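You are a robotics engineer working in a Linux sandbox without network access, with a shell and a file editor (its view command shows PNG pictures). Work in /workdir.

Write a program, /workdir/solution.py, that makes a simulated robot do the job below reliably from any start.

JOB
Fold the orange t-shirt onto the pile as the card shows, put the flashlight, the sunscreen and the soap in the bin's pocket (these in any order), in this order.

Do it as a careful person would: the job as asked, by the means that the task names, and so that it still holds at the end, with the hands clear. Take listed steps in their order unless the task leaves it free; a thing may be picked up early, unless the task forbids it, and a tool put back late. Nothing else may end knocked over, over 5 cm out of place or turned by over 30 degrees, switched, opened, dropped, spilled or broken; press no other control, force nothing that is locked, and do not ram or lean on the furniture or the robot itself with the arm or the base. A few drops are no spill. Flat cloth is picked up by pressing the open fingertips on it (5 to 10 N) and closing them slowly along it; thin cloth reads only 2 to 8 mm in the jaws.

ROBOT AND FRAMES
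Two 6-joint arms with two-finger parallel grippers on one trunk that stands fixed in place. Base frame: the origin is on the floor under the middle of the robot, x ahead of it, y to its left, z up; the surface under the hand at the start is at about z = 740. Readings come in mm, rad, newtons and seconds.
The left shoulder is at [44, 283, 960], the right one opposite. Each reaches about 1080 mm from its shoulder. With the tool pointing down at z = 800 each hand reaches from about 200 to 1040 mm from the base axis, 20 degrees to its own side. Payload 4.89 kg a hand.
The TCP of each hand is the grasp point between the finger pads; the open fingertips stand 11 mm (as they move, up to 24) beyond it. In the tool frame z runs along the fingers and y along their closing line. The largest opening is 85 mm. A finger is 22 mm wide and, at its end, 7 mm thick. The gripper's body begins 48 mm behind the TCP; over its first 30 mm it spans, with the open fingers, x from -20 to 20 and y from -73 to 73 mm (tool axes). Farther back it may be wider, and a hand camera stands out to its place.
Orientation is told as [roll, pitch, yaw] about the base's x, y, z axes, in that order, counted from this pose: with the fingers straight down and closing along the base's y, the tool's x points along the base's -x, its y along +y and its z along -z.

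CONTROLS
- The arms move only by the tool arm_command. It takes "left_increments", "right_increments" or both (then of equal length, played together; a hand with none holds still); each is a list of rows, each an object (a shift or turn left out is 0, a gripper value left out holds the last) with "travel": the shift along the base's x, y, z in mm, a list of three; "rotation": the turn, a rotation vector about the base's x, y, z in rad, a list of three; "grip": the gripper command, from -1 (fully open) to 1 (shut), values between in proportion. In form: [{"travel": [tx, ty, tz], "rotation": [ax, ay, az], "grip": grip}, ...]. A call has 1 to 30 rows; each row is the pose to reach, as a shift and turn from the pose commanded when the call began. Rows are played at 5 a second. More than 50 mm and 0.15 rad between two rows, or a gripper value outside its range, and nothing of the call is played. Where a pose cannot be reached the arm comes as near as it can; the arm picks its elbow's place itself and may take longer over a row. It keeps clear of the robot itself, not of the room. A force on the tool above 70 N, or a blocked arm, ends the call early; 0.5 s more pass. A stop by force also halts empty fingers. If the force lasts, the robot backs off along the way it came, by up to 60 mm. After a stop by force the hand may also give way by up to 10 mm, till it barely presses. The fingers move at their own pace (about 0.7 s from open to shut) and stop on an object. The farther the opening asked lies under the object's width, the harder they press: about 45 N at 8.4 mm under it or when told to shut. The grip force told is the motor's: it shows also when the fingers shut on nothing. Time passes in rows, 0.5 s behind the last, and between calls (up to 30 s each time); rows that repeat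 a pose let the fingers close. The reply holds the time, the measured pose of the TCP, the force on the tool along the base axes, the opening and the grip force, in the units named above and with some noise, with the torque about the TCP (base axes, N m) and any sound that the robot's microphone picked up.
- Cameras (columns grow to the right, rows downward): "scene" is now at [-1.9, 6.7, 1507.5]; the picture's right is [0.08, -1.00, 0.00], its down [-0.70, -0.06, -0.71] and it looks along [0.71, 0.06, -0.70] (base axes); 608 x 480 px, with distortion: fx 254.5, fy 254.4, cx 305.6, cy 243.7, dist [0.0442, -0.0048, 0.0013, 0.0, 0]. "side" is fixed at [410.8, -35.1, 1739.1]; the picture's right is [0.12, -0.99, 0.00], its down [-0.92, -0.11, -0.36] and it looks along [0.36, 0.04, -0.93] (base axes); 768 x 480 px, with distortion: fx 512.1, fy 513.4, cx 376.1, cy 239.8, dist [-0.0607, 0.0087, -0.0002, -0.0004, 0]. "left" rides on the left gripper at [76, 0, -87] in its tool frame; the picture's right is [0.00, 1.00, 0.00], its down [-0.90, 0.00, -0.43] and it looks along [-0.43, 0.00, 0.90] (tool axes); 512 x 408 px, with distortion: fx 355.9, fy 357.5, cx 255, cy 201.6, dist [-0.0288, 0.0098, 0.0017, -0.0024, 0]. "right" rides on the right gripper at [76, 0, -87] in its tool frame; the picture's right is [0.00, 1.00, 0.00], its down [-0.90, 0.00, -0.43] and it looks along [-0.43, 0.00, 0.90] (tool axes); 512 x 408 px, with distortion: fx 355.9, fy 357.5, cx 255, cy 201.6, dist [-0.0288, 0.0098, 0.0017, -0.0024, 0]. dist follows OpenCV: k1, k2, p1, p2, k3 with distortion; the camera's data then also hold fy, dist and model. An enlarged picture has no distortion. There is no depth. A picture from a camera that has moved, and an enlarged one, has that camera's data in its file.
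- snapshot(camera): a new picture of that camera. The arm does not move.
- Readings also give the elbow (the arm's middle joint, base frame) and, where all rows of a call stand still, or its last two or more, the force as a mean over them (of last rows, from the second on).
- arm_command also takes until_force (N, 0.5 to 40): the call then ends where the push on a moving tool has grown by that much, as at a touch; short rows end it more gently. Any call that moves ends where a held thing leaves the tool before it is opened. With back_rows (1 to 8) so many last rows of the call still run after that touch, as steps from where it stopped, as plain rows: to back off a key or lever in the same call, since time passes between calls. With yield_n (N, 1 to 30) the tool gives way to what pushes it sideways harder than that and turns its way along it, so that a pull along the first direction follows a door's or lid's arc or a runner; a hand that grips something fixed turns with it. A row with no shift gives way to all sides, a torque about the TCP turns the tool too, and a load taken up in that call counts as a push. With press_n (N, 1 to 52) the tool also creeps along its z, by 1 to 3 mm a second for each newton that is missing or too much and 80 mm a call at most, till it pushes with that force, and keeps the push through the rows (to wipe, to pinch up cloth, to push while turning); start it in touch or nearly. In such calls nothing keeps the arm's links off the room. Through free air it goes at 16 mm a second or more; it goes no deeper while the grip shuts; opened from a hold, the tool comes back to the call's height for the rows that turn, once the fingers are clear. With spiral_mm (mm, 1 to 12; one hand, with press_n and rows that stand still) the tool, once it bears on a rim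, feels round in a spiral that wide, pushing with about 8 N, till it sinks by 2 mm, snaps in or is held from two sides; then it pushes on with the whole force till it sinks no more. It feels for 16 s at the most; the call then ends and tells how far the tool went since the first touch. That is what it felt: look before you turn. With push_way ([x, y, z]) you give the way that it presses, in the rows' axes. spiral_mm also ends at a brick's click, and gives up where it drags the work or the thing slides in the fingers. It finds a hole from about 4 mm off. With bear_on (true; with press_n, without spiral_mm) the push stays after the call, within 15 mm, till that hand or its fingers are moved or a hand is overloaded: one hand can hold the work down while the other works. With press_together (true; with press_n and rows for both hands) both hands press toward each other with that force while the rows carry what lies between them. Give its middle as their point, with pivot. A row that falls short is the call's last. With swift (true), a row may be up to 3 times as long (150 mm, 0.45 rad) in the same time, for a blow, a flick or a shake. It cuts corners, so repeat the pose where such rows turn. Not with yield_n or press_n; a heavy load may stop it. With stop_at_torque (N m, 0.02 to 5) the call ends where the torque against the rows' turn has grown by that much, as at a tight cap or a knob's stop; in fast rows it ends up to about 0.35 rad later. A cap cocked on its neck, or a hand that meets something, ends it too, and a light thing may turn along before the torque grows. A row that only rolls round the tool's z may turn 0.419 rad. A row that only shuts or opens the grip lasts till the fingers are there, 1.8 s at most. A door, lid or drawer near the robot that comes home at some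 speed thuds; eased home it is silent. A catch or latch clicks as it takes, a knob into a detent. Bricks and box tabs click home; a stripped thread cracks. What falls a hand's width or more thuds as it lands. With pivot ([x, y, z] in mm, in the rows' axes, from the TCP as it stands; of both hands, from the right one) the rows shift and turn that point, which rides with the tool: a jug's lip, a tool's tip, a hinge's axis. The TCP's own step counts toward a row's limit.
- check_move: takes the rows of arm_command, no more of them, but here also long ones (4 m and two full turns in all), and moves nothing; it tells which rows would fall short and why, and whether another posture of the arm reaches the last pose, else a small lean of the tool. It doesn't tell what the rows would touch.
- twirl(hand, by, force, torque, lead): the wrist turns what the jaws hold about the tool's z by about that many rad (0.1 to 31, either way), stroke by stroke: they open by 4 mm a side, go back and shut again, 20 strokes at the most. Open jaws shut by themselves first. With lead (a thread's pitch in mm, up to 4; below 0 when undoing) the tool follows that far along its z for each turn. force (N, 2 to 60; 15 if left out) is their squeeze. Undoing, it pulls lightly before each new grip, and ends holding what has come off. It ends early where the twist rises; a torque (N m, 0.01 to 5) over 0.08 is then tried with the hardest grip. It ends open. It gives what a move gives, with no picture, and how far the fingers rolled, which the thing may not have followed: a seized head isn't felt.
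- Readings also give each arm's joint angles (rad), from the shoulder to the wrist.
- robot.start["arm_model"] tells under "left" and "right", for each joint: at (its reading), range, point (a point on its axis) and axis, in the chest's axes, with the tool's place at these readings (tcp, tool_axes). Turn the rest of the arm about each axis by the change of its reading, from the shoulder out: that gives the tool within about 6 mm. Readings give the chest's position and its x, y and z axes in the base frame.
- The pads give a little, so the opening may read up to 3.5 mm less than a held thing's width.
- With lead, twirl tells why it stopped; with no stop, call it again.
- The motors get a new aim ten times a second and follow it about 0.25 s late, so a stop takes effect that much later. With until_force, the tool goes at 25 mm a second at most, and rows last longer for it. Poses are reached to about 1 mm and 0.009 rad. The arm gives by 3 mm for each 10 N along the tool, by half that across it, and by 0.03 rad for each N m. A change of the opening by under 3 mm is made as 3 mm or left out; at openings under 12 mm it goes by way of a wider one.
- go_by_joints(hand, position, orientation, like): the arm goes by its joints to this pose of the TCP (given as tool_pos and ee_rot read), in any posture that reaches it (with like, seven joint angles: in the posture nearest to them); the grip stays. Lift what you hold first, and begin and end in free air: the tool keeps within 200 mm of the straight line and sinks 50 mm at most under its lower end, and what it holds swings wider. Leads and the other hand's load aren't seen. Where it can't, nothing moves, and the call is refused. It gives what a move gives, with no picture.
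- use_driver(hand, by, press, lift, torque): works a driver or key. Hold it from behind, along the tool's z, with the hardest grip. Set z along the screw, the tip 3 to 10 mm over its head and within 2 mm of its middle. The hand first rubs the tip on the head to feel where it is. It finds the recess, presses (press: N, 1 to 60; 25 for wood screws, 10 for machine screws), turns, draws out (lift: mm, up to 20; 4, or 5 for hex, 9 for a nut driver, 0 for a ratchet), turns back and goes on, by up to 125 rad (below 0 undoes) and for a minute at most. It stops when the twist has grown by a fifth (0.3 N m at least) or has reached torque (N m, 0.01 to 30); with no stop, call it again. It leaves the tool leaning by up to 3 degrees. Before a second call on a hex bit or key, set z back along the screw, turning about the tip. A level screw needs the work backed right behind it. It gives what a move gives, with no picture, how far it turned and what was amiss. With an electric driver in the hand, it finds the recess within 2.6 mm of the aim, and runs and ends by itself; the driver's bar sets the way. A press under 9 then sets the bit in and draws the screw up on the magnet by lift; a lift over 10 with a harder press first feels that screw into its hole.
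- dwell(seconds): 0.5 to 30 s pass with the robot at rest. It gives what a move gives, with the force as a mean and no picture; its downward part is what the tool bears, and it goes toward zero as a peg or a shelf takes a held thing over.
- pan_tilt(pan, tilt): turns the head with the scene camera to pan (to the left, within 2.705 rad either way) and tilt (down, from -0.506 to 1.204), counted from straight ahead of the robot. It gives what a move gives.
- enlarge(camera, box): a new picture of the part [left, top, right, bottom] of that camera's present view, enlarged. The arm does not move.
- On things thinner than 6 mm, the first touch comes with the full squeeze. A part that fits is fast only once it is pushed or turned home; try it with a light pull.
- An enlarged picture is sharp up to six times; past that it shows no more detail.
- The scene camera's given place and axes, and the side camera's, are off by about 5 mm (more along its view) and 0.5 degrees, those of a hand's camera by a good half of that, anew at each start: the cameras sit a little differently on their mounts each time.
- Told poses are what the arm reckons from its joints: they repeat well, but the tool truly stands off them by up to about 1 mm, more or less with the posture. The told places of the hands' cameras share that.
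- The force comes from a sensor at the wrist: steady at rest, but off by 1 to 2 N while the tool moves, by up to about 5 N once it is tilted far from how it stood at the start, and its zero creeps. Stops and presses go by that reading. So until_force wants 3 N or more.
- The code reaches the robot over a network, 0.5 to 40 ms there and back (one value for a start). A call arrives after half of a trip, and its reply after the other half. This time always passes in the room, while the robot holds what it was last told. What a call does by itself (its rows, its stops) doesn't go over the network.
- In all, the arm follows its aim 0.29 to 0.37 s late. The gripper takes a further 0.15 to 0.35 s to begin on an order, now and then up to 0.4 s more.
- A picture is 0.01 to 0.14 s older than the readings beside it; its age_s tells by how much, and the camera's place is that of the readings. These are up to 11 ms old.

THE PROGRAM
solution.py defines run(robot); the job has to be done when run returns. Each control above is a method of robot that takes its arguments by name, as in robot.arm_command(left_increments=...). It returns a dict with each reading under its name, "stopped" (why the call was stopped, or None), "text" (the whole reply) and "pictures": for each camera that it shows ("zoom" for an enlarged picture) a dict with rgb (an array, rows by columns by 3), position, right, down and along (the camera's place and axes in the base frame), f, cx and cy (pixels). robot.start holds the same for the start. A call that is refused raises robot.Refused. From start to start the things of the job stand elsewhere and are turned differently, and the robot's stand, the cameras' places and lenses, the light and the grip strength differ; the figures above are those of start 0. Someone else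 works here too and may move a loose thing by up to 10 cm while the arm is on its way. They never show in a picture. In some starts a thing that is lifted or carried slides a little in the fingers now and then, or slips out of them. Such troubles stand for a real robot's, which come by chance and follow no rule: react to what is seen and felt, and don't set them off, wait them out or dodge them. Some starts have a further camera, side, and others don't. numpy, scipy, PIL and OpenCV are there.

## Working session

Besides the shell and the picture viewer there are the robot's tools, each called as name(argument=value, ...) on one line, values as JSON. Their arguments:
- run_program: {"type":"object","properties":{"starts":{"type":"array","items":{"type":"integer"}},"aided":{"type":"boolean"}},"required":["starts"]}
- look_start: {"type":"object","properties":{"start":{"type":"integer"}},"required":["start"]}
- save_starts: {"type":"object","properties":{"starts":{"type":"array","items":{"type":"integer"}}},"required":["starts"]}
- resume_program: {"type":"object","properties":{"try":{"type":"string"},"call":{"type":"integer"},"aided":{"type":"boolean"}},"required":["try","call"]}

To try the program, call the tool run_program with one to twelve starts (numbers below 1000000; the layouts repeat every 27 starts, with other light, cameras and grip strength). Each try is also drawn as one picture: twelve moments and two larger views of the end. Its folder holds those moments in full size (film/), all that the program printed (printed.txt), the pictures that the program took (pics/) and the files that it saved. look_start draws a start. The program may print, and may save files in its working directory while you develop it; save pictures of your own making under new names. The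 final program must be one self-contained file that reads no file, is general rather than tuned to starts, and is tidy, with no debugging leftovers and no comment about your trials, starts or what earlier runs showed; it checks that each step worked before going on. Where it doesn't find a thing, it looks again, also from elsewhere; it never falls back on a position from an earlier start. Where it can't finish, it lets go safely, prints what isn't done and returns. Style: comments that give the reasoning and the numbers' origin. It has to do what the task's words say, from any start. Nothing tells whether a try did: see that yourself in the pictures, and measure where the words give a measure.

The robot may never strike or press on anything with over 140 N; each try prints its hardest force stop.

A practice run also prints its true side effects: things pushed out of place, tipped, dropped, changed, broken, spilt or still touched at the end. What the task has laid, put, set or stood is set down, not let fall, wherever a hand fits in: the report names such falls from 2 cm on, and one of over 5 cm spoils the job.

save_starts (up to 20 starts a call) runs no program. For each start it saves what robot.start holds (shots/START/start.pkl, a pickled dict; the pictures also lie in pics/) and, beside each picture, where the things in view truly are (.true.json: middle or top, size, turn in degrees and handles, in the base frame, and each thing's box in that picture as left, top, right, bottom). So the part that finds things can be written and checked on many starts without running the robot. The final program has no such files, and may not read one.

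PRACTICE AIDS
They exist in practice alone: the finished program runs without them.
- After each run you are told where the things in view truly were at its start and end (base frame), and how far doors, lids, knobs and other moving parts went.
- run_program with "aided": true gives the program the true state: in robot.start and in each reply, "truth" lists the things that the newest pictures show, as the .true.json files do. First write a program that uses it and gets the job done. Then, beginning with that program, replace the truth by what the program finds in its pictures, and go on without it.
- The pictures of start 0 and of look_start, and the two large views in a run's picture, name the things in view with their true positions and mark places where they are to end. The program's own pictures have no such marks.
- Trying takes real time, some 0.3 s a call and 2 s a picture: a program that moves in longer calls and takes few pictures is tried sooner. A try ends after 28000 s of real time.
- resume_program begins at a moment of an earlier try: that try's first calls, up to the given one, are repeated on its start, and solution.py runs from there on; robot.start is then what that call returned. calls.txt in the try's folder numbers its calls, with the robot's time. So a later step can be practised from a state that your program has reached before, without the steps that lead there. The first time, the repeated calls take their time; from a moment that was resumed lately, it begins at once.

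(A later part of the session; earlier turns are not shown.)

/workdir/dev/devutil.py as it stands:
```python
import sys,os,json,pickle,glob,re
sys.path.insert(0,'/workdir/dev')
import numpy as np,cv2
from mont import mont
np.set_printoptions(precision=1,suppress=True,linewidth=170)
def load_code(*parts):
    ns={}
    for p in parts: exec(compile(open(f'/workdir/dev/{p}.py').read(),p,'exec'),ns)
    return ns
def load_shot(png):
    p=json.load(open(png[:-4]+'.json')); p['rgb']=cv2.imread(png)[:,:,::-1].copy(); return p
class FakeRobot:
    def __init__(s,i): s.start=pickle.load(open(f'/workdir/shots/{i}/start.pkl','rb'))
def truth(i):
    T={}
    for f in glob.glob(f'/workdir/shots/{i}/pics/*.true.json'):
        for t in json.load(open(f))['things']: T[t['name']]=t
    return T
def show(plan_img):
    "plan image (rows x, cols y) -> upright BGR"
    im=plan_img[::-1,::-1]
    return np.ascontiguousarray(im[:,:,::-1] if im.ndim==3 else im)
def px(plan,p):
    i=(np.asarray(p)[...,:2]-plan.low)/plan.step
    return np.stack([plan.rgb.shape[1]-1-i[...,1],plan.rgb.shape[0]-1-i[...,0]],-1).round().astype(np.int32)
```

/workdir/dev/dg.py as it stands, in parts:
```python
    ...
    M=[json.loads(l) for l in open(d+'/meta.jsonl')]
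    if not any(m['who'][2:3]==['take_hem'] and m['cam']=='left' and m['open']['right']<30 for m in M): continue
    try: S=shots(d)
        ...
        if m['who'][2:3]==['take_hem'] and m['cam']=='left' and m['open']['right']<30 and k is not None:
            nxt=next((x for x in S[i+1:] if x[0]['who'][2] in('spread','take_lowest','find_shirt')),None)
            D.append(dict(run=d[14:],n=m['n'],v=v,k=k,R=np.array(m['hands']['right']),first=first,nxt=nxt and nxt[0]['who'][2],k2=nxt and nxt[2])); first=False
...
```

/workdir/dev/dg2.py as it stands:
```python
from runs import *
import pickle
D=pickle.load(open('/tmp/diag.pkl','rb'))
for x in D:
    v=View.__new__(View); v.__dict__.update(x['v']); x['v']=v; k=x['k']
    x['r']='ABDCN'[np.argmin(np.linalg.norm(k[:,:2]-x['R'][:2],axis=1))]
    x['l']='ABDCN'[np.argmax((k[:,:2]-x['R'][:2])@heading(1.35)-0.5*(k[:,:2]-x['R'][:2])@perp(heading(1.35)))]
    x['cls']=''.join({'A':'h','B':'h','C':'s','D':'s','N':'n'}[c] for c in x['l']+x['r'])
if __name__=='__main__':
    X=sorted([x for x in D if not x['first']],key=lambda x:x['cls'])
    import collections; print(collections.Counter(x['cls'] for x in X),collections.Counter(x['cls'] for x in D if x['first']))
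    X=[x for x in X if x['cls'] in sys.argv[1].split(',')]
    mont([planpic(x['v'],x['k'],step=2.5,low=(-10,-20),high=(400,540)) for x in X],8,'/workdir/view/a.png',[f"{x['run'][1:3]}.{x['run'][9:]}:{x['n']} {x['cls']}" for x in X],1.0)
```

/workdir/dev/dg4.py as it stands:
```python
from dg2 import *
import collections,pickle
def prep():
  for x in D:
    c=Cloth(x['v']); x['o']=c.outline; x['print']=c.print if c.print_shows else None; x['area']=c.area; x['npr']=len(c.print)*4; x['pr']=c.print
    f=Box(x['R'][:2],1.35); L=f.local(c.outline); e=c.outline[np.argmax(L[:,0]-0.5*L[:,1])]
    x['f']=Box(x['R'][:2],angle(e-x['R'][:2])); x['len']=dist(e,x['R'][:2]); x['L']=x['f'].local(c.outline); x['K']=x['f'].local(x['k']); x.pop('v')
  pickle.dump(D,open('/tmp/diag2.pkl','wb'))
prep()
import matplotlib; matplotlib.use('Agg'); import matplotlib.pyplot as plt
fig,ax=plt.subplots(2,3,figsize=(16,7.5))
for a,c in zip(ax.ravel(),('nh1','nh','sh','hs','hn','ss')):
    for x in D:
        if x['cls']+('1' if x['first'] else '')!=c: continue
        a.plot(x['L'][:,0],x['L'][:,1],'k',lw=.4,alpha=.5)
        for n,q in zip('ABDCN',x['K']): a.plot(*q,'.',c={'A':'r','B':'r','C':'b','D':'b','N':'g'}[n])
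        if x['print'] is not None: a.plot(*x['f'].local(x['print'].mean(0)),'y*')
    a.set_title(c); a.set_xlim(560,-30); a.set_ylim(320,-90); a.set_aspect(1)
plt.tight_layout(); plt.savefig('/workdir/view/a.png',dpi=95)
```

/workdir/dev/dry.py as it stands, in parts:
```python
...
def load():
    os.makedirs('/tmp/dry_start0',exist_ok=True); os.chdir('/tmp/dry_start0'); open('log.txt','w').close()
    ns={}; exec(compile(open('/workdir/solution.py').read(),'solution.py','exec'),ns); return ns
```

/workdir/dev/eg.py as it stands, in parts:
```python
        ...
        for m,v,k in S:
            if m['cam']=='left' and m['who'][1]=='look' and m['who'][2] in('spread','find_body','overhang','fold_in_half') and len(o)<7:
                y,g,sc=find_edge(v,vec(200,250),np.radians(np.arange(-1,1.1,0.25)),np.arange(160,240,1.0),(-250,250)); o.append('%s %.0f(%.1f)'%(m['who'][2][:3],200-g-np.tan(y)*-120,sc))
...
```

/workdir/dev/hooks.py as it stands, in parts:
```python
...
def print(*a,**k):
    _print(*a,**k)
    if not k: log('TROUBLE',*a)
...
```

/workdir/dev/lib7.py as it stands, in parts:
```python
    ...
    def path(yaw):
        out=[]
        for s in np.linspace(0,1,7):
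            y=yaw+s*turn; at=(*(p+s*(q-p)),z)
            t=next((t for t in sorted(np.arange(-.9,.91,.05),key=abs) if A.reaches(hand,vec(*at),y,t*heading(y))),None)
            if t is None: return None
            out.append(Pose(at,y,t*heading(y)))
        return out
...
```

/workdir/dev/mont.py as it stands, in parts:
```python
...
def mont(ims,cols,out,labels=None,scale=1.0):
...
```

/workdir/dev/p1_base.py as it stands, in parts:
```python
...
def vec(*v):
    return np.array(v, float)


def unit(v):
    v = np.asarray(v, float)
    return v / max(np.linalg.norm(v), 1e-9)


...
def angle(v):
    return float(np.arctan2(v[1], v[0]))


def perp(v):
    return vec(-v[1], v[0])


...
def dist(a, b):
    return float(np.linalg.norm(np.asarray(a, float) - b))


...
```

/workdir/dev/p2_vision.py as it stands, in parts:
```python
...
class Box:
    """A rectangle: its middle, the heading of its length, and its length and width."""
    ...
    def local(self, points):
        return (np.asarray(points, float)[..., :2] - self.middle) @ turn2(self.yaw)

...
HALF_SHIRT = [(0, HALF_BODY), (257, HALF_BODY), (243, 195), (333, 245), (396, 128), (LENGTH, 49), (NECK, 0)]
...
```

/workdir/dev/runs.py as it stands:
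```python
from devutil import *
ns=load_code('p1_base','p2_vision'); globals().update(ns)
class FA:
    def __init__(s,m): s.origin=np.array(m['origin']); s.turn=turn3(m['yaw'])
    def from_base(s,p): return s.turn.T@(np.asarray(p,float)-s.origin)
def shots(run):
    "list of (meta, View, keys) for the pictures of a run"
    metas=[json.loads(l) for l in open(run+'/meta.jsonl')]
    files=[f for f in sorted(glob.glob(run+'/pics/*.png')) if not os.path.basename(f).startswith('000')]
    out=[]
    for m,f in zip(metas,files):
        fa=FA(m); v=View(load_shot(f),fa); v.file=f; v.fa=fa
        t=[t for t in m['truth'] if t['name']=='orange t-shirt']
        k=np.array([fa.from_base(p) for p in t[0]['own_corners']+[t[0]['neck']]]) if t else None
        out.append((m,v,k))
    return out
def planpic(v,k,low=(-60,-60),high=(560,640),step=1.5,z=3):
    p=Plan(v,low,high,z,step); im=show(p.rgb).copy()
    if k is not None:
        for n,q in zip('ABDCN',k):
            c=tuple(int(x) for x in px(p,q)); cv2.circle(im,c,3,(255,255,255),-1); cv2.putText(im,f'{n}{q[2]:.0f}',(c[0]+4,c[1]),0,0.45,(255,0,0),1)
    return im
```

View /workdir/view/a.png

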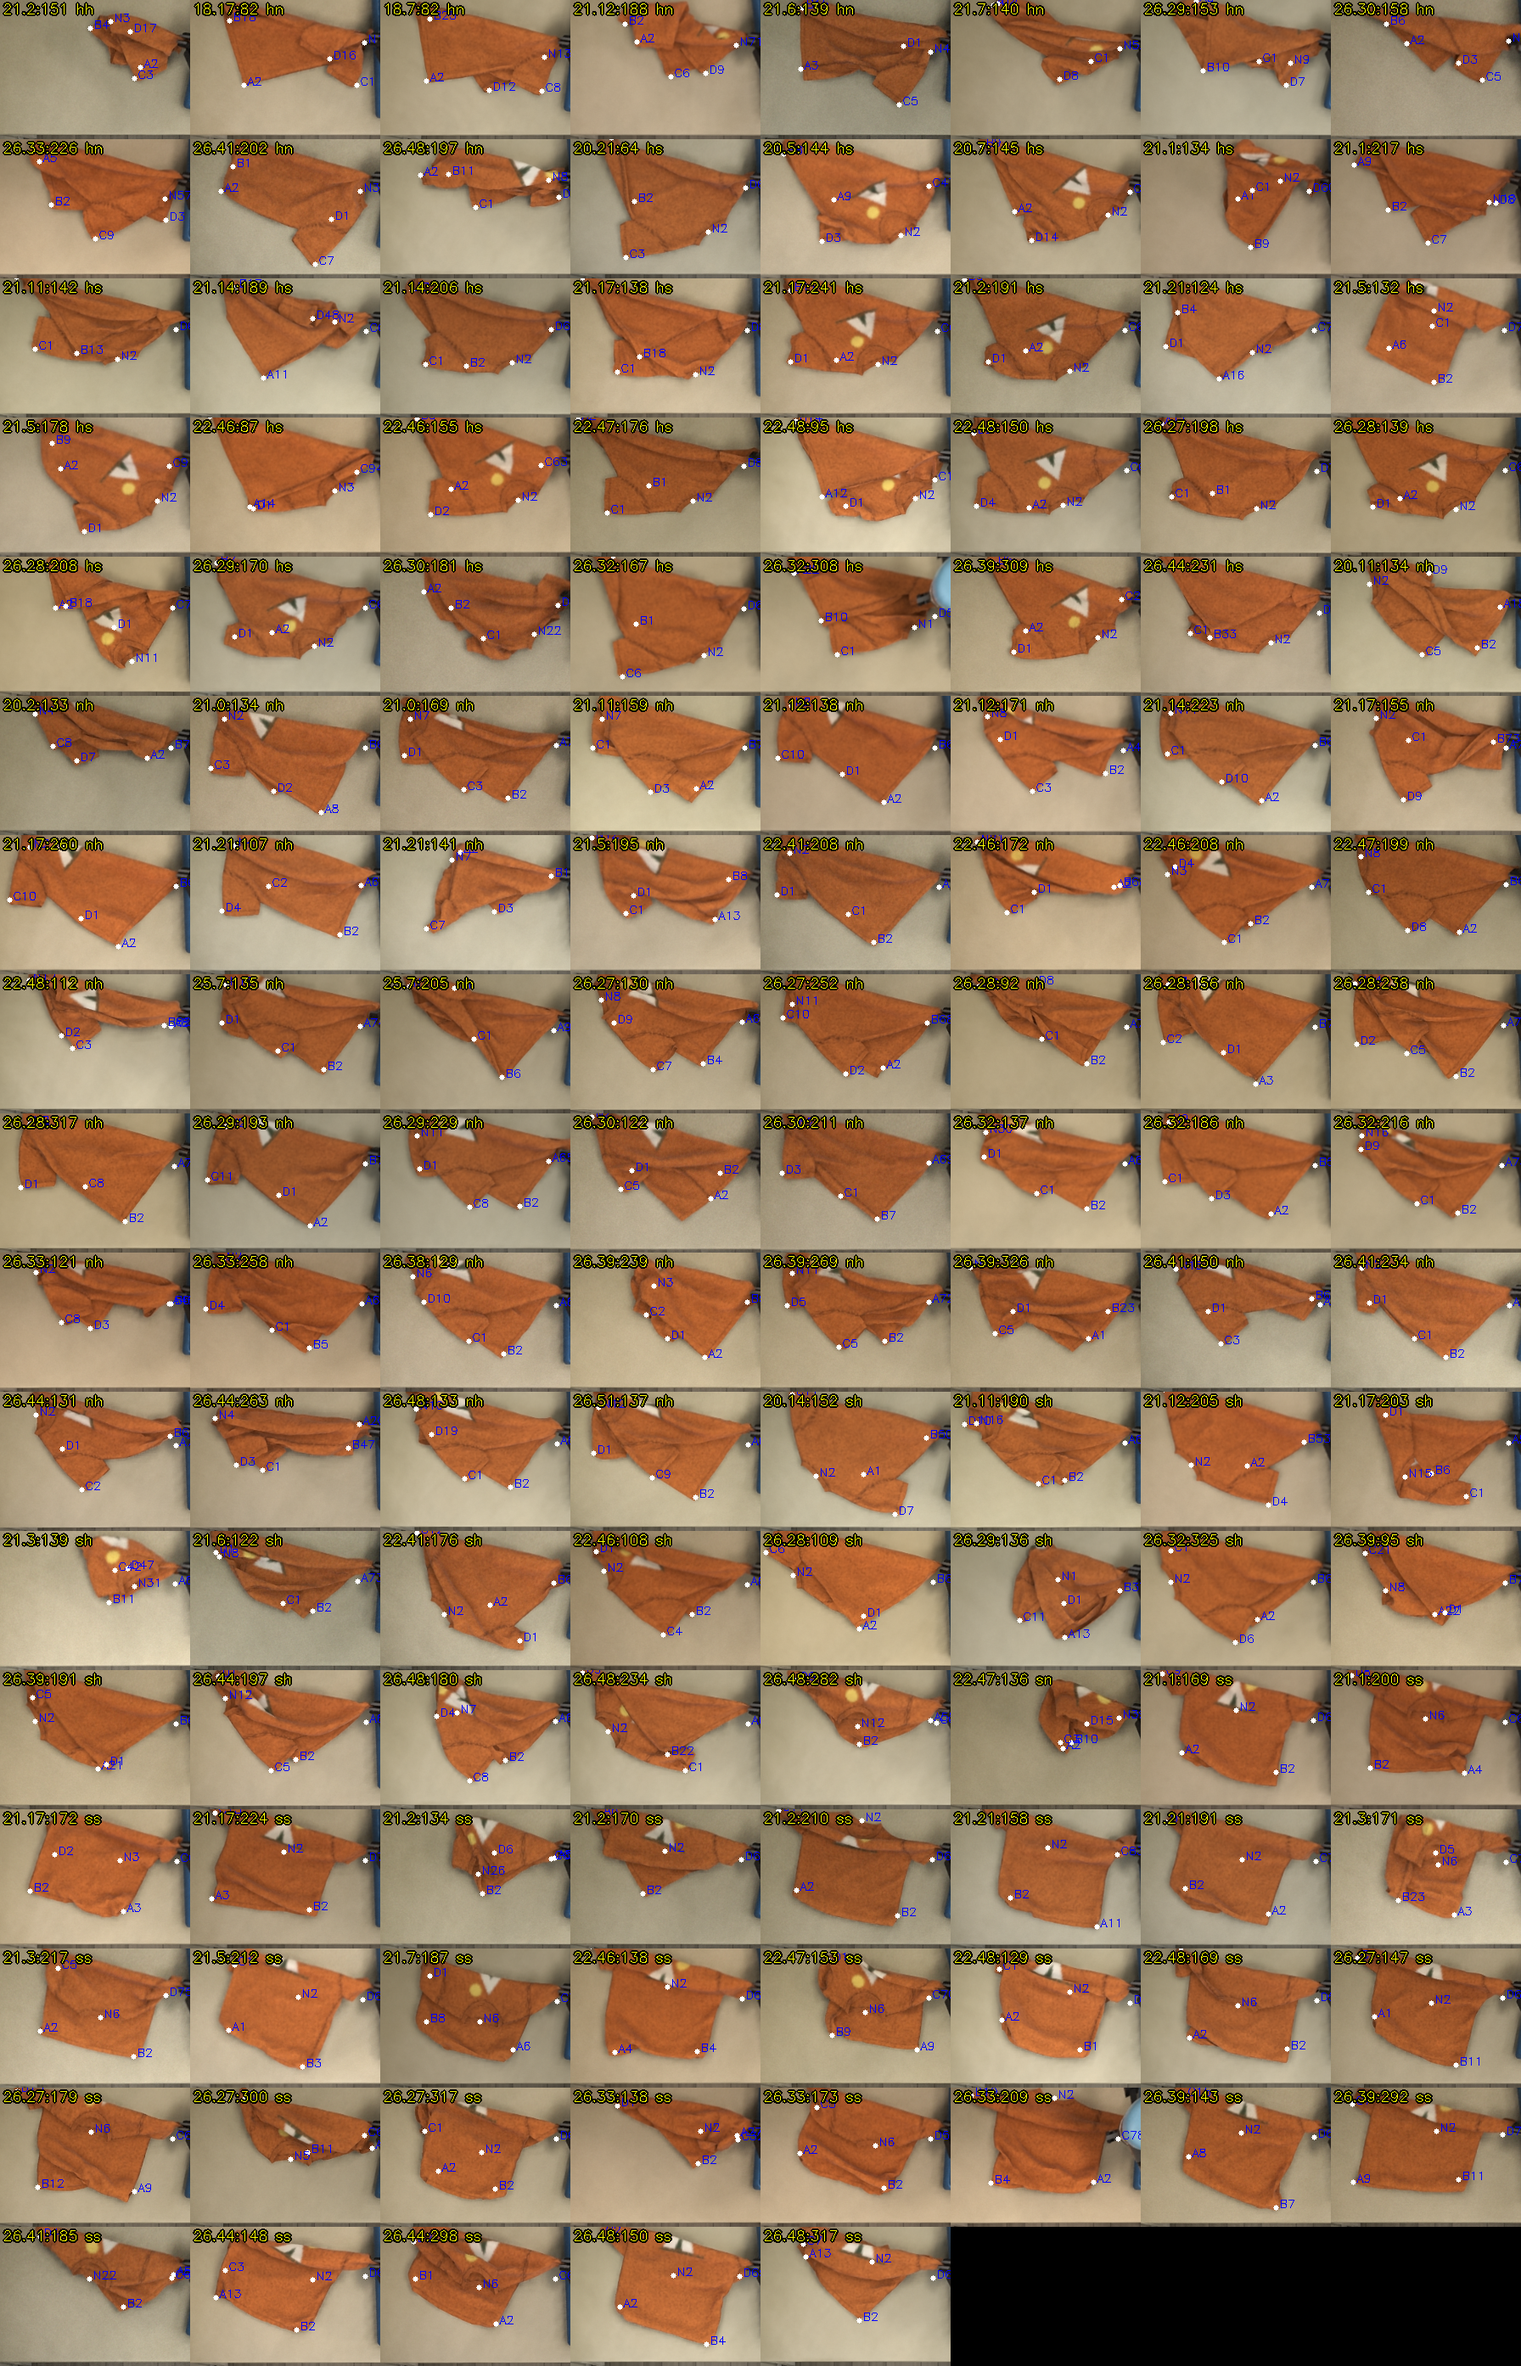

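```bash
cd /workdir/dev; sed -i "s|pickle.dump(D,open('/tmp/diag2.pkl','wb'))|pickle.dump([{**x,'f':(x['f'].middle,x['f'].yaw)} for x in D],open('/tmp/diag2.pkl','wb'))|" dg4.py; rm ../view/a.png; python3 dg4.py 2>&1 | tail -3; ls ../view/a.png
```

```text
    import matplotlib; matplotlib.use('Agg'); import matplotlib.pyplot as plt
    ^^^^^^^^^^^^^^^^^
ModuleNotFoundError: No module named 'matplotlib'ls: cannot access '../view/a.png': No such file or directory
```

```bash
cd /workdir/dev; sed -i '/^import matplotlib/,$d' dg4.py; cat > dg5.py <<'EOF'
from runs import *
import pickle,collections
D=pickle.load(open('/tmp/diag2.pkl','rb'))
for x in D: x['f']=Box(*x['f']); x['c']=x['cls']+('1' if x['first'] else '')
if __name__=='__main__':
  ims=[];N=('nh1','nh','sh','hs','hn','ss')
  for c in N:
    im=np.full((400,580,3),255,np.uint8); P=lambda p:np.stack([550-p[...,0],80+p[...,1]],-1).astype(np.int32)
    for g in range(0,600,100): cv2.line(im,(550-g,0),(550-g,400),(220,220,220)); cv2.line(im,(0,80+g),(580,80+g),(220,220,220))
    X=[x for x in D if x['c']==c]
    for x in X: cv2.polylines(im,[P(x['L'])],True,(150,150,150),1)
    for x in X:
        for n,q in zip('ABDCN',x['K']): cv2.circle(im,tuple(map(int,P(q))),3,{'A':(0,0,255),'B':(0,0,255),'C':(255,0,0),'D':(255,0,0),'N':(0,160,0)}[n],-1)
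        if x['npr']>150: cv2.circle(im,tuple(map(int,P(x['f'].local(x['pr'].mean(0))))),4,(0,200,255),2)
    ims.append(im)
  mont(ims,3,'/workdir/view/a.png',N,1.0)
EOF
python3 dg5.py
```

```text
(no output)
```

View /workdir/view/a.png

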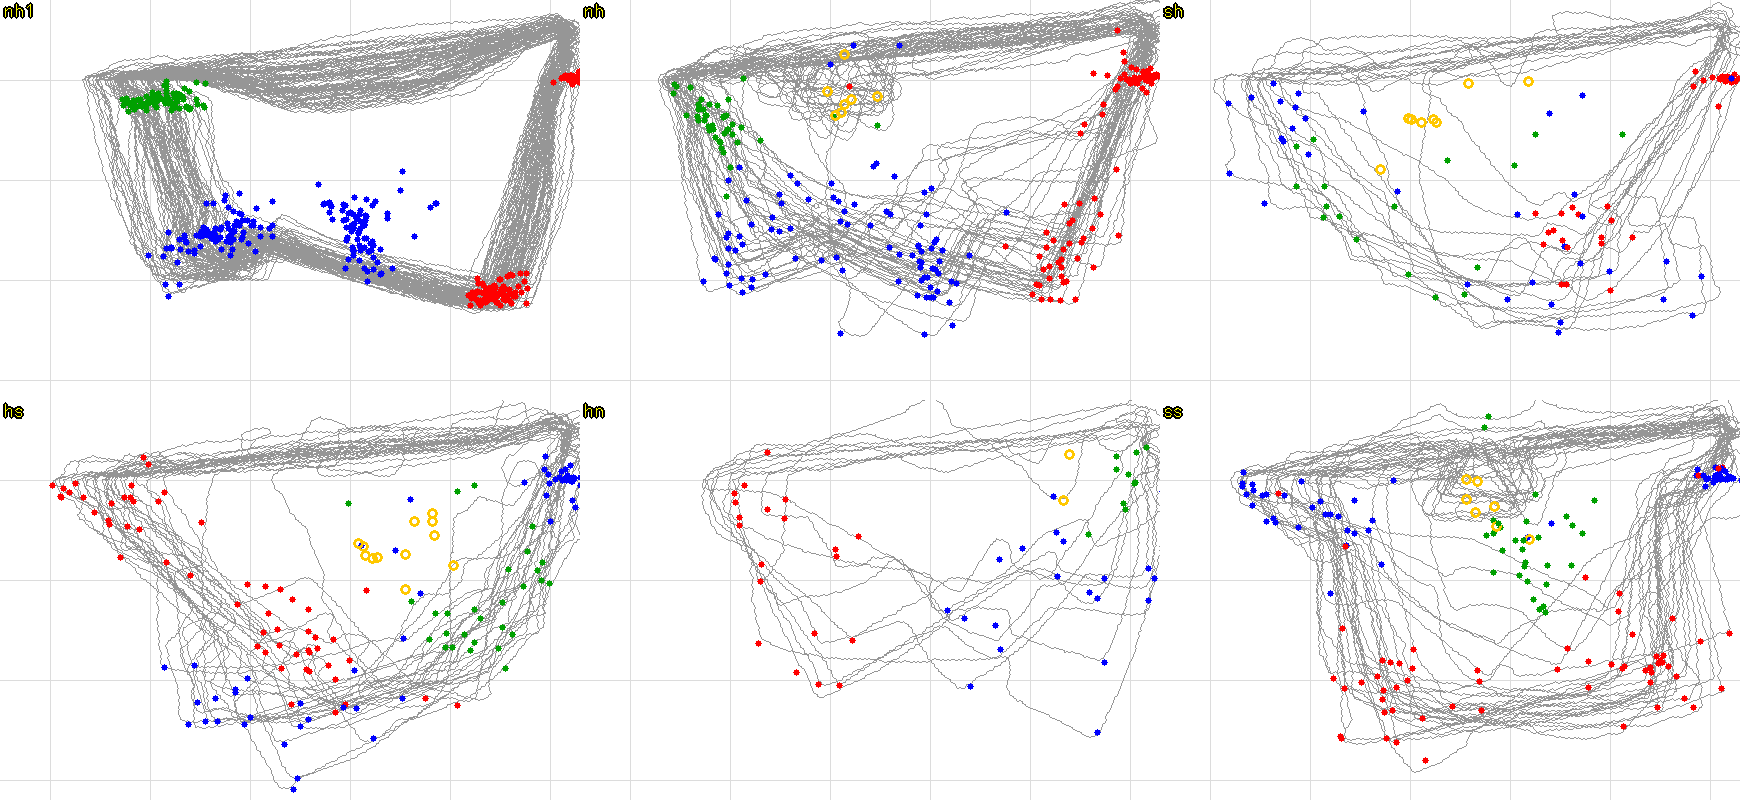

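```bash
cd /workdir/dev; cat > dg6.py <<'EOF'
from dg5 import *
NB=int(sys.argv[1]) if len(sys.argv)>1 and __name__=='__main__' else 12
def describe(o,R):
    L=Box(R[:2],1.35).local(o); a=o[np.argmin(L[:,0]+0.7*L[:,1])]; b=o[np.argmax(L[:,0]-0.7*L[:,1])]
    f=Box(a,angle(b-a)); n=dist(a,b); L=f.local(o); P=L-(n/2,0); th=np.arctan2(P[:,1],-P[:,0]); r=np.hypot(*P.T)
    pr=np.array([r[abs(th-t)<0.05].max() if (abs(th-t)<0.05).any() else 0 for t in (np.arange(NB)+.5)*np.pi/NB])
    return f,n,pr,L
for x in D: x['g'],x['n2'],x['p'],x['L2']=describe(x['o'],x['R']); x['K2']=x['g'].local(x['k'])
if __name__=='__main__':
  N=('nh1','nh','sh','hs','hn','ss')
  for mode in ('abs','rel','relmean'):
    F=lambda x:x['p'] if mode=='abs' else x['p']/x['n2']*470 if mode=='rel' else x['p']/x['p'].mean()*230
    C=collections.Counter()
    for x in D:
        if x['c'] not in N: continue
        P={c:np.median([F(y) for y in D if y['c']==c and y is not x],0) for c in N}
        C[x['c'],min(P,key=lambda c:np.abs(P[c]-F(x)).sum())[:2]]+=1
    print(mode,sum(v for k,v in C.items() if k[0][:2]==k[1]),' '.join(f'{a}>{b}:{v}' for (a,b),v in sorted(C.items())))
    C=collections.Counter()
    for x in D:
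        y=min((y for y in D if y is not x),key=lambda y:np.abs(F(y)-F(x)).sum()); C[x['cls'],y['cls']]+=1
    print('  1nn',sum(v for k,v in C.items() if k[0][:2]==k[1]),' '.join(f'{a}>{b}:{v}' for (a,b),v in sorted(C.items())))
  for c in N: print(c,np.median([x['p'] for x in D if x['c']==c],0).round(),np.median([x['n2'] for x in D if x['c']==c]).round())
EOF
python3 dg6.py 12
```

```text
abs 166 hn>hn:6 hn>nh:3 hn>sh:1 hs>hs:20 hs>nh:1 hs>sh:6 hs>ss:1 nh>hn:13 nh>hs:1 nh>nh:27 nh>sh:4 nh1>nh:84 sh>hn:2 sh>hs:4 sh>nh:1 sh>sh:8 sh>ss:2 ss>hn:6 ss>hs:1 ss>sh:3 ss>ss:21
  1nn 179 hh>sh:1 hn>hn:2 hn>hs:1 hn>nh:4 hn>sh:1 hn>ss:2 hs>hn:1 hs>hs:19 hs>nh:4 hs>sh:2 hs>ss:2 nh>hs:2 nh>nh:125 nh>sh:1 nh>ss:1 sh>hh:1 sh>hs:1 sh>nh:2 sh>sh:9 sh>ss:4 sn>ss:1 ss>hn:1 ss>hs:1 ss>nh:3 ss>sh:1 ss>sn:1 ss>ss:24
rel 161 hn>hn:4 hn>nh:3 hn>sh:3 hs>hs:14 hs>nh:2 hs>sh:8 hs>ss:4 nh>hn:5 nh>nh:29 nh>sh:10 nh>ss:1 nh1>nh:84 sh>hn:1 sh>hs:2 sh>nh:1 sh>sh:9 sh>ss:4 ss>hn:2 ss>hs:3 ss>sh:5 ss>ss:21
  1nn 175 hh>nh:1 hn>hn:2 hn>hs:2 hn>nh:4 hn>sh:1 hn>ss:1 hs>hn:1 hs>hs:19 hs>nh:4 hs>sh:2 hs>ss:2 nh>hn:1 nh>hs:2 nh>nh:123 nh>sh:1 nh>ss:2 sh>hs:2 sh>nh:5 sh>sh:7 sh>ss:3 sn>sh:1 ss>hn:1 ss>hs:1 ss>nh:3 ss>sh:2 ss>ss:24
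relmean 167 hn>hn:5 hn>nh:2 hn>sh:3 hs>hs:15 hs>nh:1 hs>sh:9 hs>ss:3 nh>hn:10 nh>hs:1 nh>nh:29 nh>sh:5 nh1>nh:84 sh>hn:1 sh>hs:1 sh>nh:1 sh>sh:10 sh>ss:4 ss>hn:3 ss>hs:1 ss>sh:3 ss>ss:24
  1nn 177 hh>sh:1 hn>hn:3 hn>hs:1 hn>nh:4 hn>sh:2 hs>hn:1 hs>hs:21 hs>nh:2 hs>sh:1 hs>ss:3 nh>hn:1 nh>hs:4 nh>nh:121 nh>sh:1 nh>ss:2 sh>hn:1 sh>hs:1 sh>nh:4 sh>sh:8 sh>ss:3 sn>sh:1 ss>hs:2 ss>nh:1 ss>sh:4 ss>ss:24
nh1 [220. 208. 225. 256. 285. 240. 213. 203. 247. 235. 211. 211.] 444.0
nh [229. 212. 216. 234. 250. 211. 209. 205. 229. 239. 232. 232.] 474.0
sh [233. 202. 187. 198. 234. 237. 231. 223. 221. 213. 211. 237.] 471.0
hs [231. 225. 221. 236. 241. 246. 257. 249. 211. 200. 210. 231.] 468.0
hn [216. 212. 223. 207. 176. 169. 181. 189. 213. 208. 214. 217.] 428.0
ss [217. 182. 185. 232. 267. 258. 264. 273. 249. 204. 198. 222.] 438.0
```

```bash
cd /workdir/dev; cat > dg7.py <<'EOF'
from dg6 import *
OUT=np.array(HALF_SHIRT+[(a,-b) for a,b in HALF_SHIRT[-2::-1]],float)
img=np.zeros((500,600),np.uint8); cv2.fillPoly(img,[(OUT+(0,300))[:,::-1].astype(np.int32)],1)
FLAT=np.argwhere(img[::5,::5])*5.0-(0,300)
HEM,SLV=vec(0,-152),vec(333,245)
HOLDS={'nh':[(HEM,vec(435,60)),(HEM,vec(410,0))],'sh':[(HEM,SLV),(HEM,vec(375,160))],'ss':[(SLV*(1,-1),SLV),(SLV*(1,-1),vec(255,195)),(vec(255,-195),SLV)]}
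HOLDS['hn']=[(b,a) for a,b in HOLDS['nh'][:1]]; HOLDS['hs']=[(b,a) for a,b in HOLDS['sh']]
def grid(p):
    g=np.zeros((70,50),bool); i=((p+(50,100))//10).astype(int).clip(0,(69,49)); g[i[:,0],i[:,1]]=1; return g
def notch(x):
    L=x['L2']; t=L[(L[:,1]<110)&(L[:,0]>80)&(L[:,0]<x['n2']-80)]
    if x['npr']>300: return x['g'].local(x['pr'].mean(0))
    from scipy.spatial import cKDTree
    deep=t[t[:,1]>np.median(t[:,1])+25] if len(t) else t
    return deep.mean(0) if len(deep)>25 else None
for x in D:
    m=np.zeros((700,500),np.uint8); cv2.fillPoly(m,[(x['L2']+(50,100))[:,::-1].astype(np.int32)],1); seen=m[5::10,5::10]>0; x['seen']=seen; x['fits']={}; x['pp']=notch(x)
    for c,H in HOLDS.items():
        for a,b in H:
            fl=Box(a,angle(b-a)); P=fl.local(FLAT); P[:,1]=abs(P[:,1]); span=dist(a,b); pp=abs(fl.local((285,0)))
            for k in (0.7,0.85,1.0):
              for sh in (-0.1,0,0.1):
                M=np.array([[x['n2']/span,0],[sh,k]])
                g=grid(P@M); x['fits'].setdefault(c,[]).append(((g&seen).sum()/(g|seen).sum(),0 if x['pp'] is None else dist(pp@M,x['pp'])))
for w in (0,0.001,0.002):
    C=collections.Counter()
    for x in D:
        sc={c:max(f[0]-w*min(f[1],100) for f in F) for c,F in x['fits'].items()}; sc['hn']-=0.03
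        C[x['c'],max(sc,key=sc.get)]+=1
    print(w,sum(v for k,v in C.items() if k[0][:2]==k[1]),' '.join(f'{a}>{b}:{v}' for (a,b),v in sorted(C.items())))
EOF
python3 dg7.py; python3 - <<'EOF'
import sys; sys.path.insert(0,'/workdir/dev')
from runs import *
import collections
# what follows a hem retry
for d in sorted(glob.glob('/workdir/runs/02[1256]_start*')):
    M=[json.loads(l) for l in open(d+'/meta.jsonl')]
    s=''.join({'find_shirt':'F','take_hem':'d','spread':'S','find_body':'b'}.get(m['who'][2],'') for m in M if len(m['who'])>2 and m['cam']=='left')
    import re
    s=re.sub('b+','b',re.sub('F+','F',s))
    if 'SS' in s: print(d[14:],s,end=' | ')
EOF
```

```text
0 160 hh>sh:1 hn>hn:3 hn>hs:1 hn>nh:3 hn>sh:3 hs>hs:21 hs>nh:1 hs>sh:4 hs>ss:2 nh>hn:1 nh>hs:4 nh>nh:23 nh>sh:16 nh>ss:1 nh1>nh:80 nh1>sh:4 sh>hs:2 sh>nh:1 sh>sh:14 sn>sh:1 ss>hs:2 ss>sh:10 ss>ss:19
0.001 163 hh>sh:1 hn>hn:3 hn>hs:2 hn>nh:3 hn>sh:2 hs>hs:22 hs>sh:4 hs>ss:2 nh>hs:4 nh>nh:24 nh>sh:16 nh>ss:1 nh1>nh:80 nh1>sh:4 sh>hs:1 sh>nh:1 sh>sh:15 sn>sh:1 ss>hs:2 ss>nh:1 ss>sh:9 ss>ss:19
0.002 162 hh>sh:1 hn>hn:3 hn>hs:3 hn>nh:2 hn>sh:2 hs>hs:22 hs>sh:4 hs>ss:2 nh>hs:4 nh>nh:24 nh>sh:16 nh>ss:1 nh1>nh:80 nh1>sh:4 sh>hs:1 sh>nh:1 sh>sh:15 sn>sh:1 ss>hs:2 ss>nh:1 ss>sh:10 ss>ss:18
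021_start1 FdSFdSFdSFddSSS | 021_start6 FdSFddSSS | 025_start19 FdSSb | 025_start20 FdSSb | 025_start7 FdSbFdSSbFdSb | 026_start28 FdSbFddSFddSFdSFdSSbFdSSb | 026_start29 FdSbFddddSFdSSSb | 026_start32 FdSbFdSFddSFdSSbFddS | 026_start38 FdSbFdSSb | 026_start39 FdSSSFdSFdSFdSFdSFdddd | 026_start41 FdSSbFdFddSFdSb | 026_start51 FdSbFdSSb | 
```

```bash
cd /workdir/dev; cat > dg8.py <<'EOF'
from dg6 import *
def corner(x):
    L=x['L2']; r=np.hypot(*L.T); sc=L[:,1]-0.6*L[:,0]; i=np.argmax(sc); tip=L[i]
    ring=np.roll(L,-i,0); far=np.linalg.norm(ring-tip,axis=1)>40
    a,b=ring[np.argmax(far)]-tip,ring[::-1][np.argmax(far[::-1])]-tip; ang=np.degrees((angle(b)-angle(a))%(2*np.pi))
    j=np.argmin(np.hypot(*ring.T)); seg=ring[:j] if j<len(ring)/2 else ring[j:]; dev=seg@perp(unit(tip))
    ok=x['cls'][1]=='h' and np.sort(np.linalg.norm(x['K2'][:2]-tip,axis=1))[0]<35 and dist(*x['K2'][:2])>100
    return ok,np.hypot(*tip),np.degrees(angle(tip)),ang,dev.min(),dev.max()
R=collections.defaultdict(list)
for x in D: c=corner(x); R[x['c'],c[0]].append(c[1:])
for k in sorted(R):
    v=np.array(R[k]).round().astype(int)
    print(k,len(v),*([tuple(map(int,q)) for q in v[np.argsort(v[:,0])]] if k[0]!='nh1' else (v.min(0),v.max(0))),sep=' ')
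EOF
python3 dg8.py | sed 's/, /,/g'
```

```text
('hh',np.False_) 1 (182,55,118,-19,20)
('hn',False) 10 (112,82,125,-7,20) (143,79,97,-13,4) (170,53,135,0,10) (174,85,101,0,14) (175,82,99,-7,10) (193,66,92,-1,23) (196,58,106,-15,7) (254,70,104,-7,14) (259,52,114,-1,34) (308,74,96,-2,36)
('hs',False) 28 (186,53,135,-13,5) (206,62,126,-8,16) (208,73,135,-2,32) (220,67,133,-5,17) (230,68,171,-8,51) (240,62,131,-4,28) (240,63,168,0,43) (252,61,137,0,30) (254,54,132,-3,31) (262,65,148,0,33) (266,65,135,-3,25) (268,56,131,-7,25) (273,64,147,0,32) (279,67,102,-5,30) (282,56,128,-4,24) (284,59,126,-3,31) (287,64,160,0,47) (292,58,139,0,28) (293,50,132,-5,22) (294,51,135,-3,31) (294,54,130,-3,33) (296,54,139,-5,32) (297,58,136,-10,35) (302,57,123,-63,4) (306,56,100,-58,5) (315,53,112,0,47) (341,46,118,-14,15) (360,44,102,-4,34)
('nh',False) 14 (77,68,126,-4,10) (98,43,169,-1,8) (104,64,110,-10,16) (117,58,117,-2,9) (124,72,106,-1,9) (125,52,100,-3,12) (149,67,99,-16,2) (226,48,102,-3,29) (250,54,107,0,23) (262,65,105,-2,14) (286,58,107,0,20) (341,47,104,-40,21) (347,52,100,-13,11) (362,50,110,-29,78)
('nh',True) 31 (190,67,94,-13,7) (206,70,94,-5,10) (218,72,94,-12,3) (222,62,94,-10,4) (234,58,92,-7,9) (235,65,100,-8,10) (238,62,100,-16,3) (246,59,104,-13,13) (248,65,109,-1,9) (253,70,96,-2,30) (256,63,105,-11,14) (260,69,109,-2,5) (261,63,101,-11,5) (262,59,86,-9,3) (263,59,106,-4,12) (263,61,102,-15,3) (264,63,100,-7,4) (266,64,98,-8,5) (269,61,108,-6,7) (269,68,100,0,12) (269,61,96,-6,4) (271,64,96,-17,3) (271,65,94,-6,6) (272,70,94,-16,3) (279,60,100,-9,3) (279,61,102,-15,8) (283,62,98,-1,23) (283,66,94,-2,9) (285,63,108,-1,10) (286,62,110,-2,4) (289,66,104,-1,16)
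('nh1',True) 84 [256  63  94 -21   2] [296  75 119   0  21]
('sh',np.False_) 13 (159,50,170,0,22) (198,45,130,-2,16) (251,78,93,-58,3) (259,74,101,-60,8) (263,61,111,-52,8) (270,49,84,-24,14) (274,71,99,-58,7) (280,55,107,-18,6) (285,80,95,-51,12) (316,53,103,-16,9) (337,56,99,-14,12) (337,57,104,-9,36) (338,47,102,-9,19)
('sh',True) 4 (259,53,106,-6,16) (260,56,130,-1,12) (263,57,145,0,20) (308,51,106,-3,14)
('sn',False) 1 (226,55,94,-22,36)
('ss',False) 31 (92,92,105,0,21) (190,61,165,0,41) (202,79,99,-40,3) (218,47,98,-6,15) (237,75,139,-23,10) (249,69,87,-45,10) (252,81,98,-43,2) (256,68,98,-48,9) (256,65,113,-55,7) (259,71,126,-37,9) (261,70,116,-55,2) (265,60,125,-43,7) (268,72,104,-55,2) (269,73,111,-28,13) (272,78,106,-28,8) (272,66,124,-21,11) (273,72,104,-53,2) (275,65,145,-29,16) (276,68,96,-53,2) (279,47,98,0,35) (280,77,98,-38,3) (282,69,96,-54,2) (283,58,121,-35,13) (286,55,134,-57,3) (289,70,117,-46,3) (290,65,117,-56,16) (291,79,98,-41,12) (294,48,106,-21,17) (300,61,144,-17,20) (322,63,140,-44,16) (336,40,96,-10,24)
```

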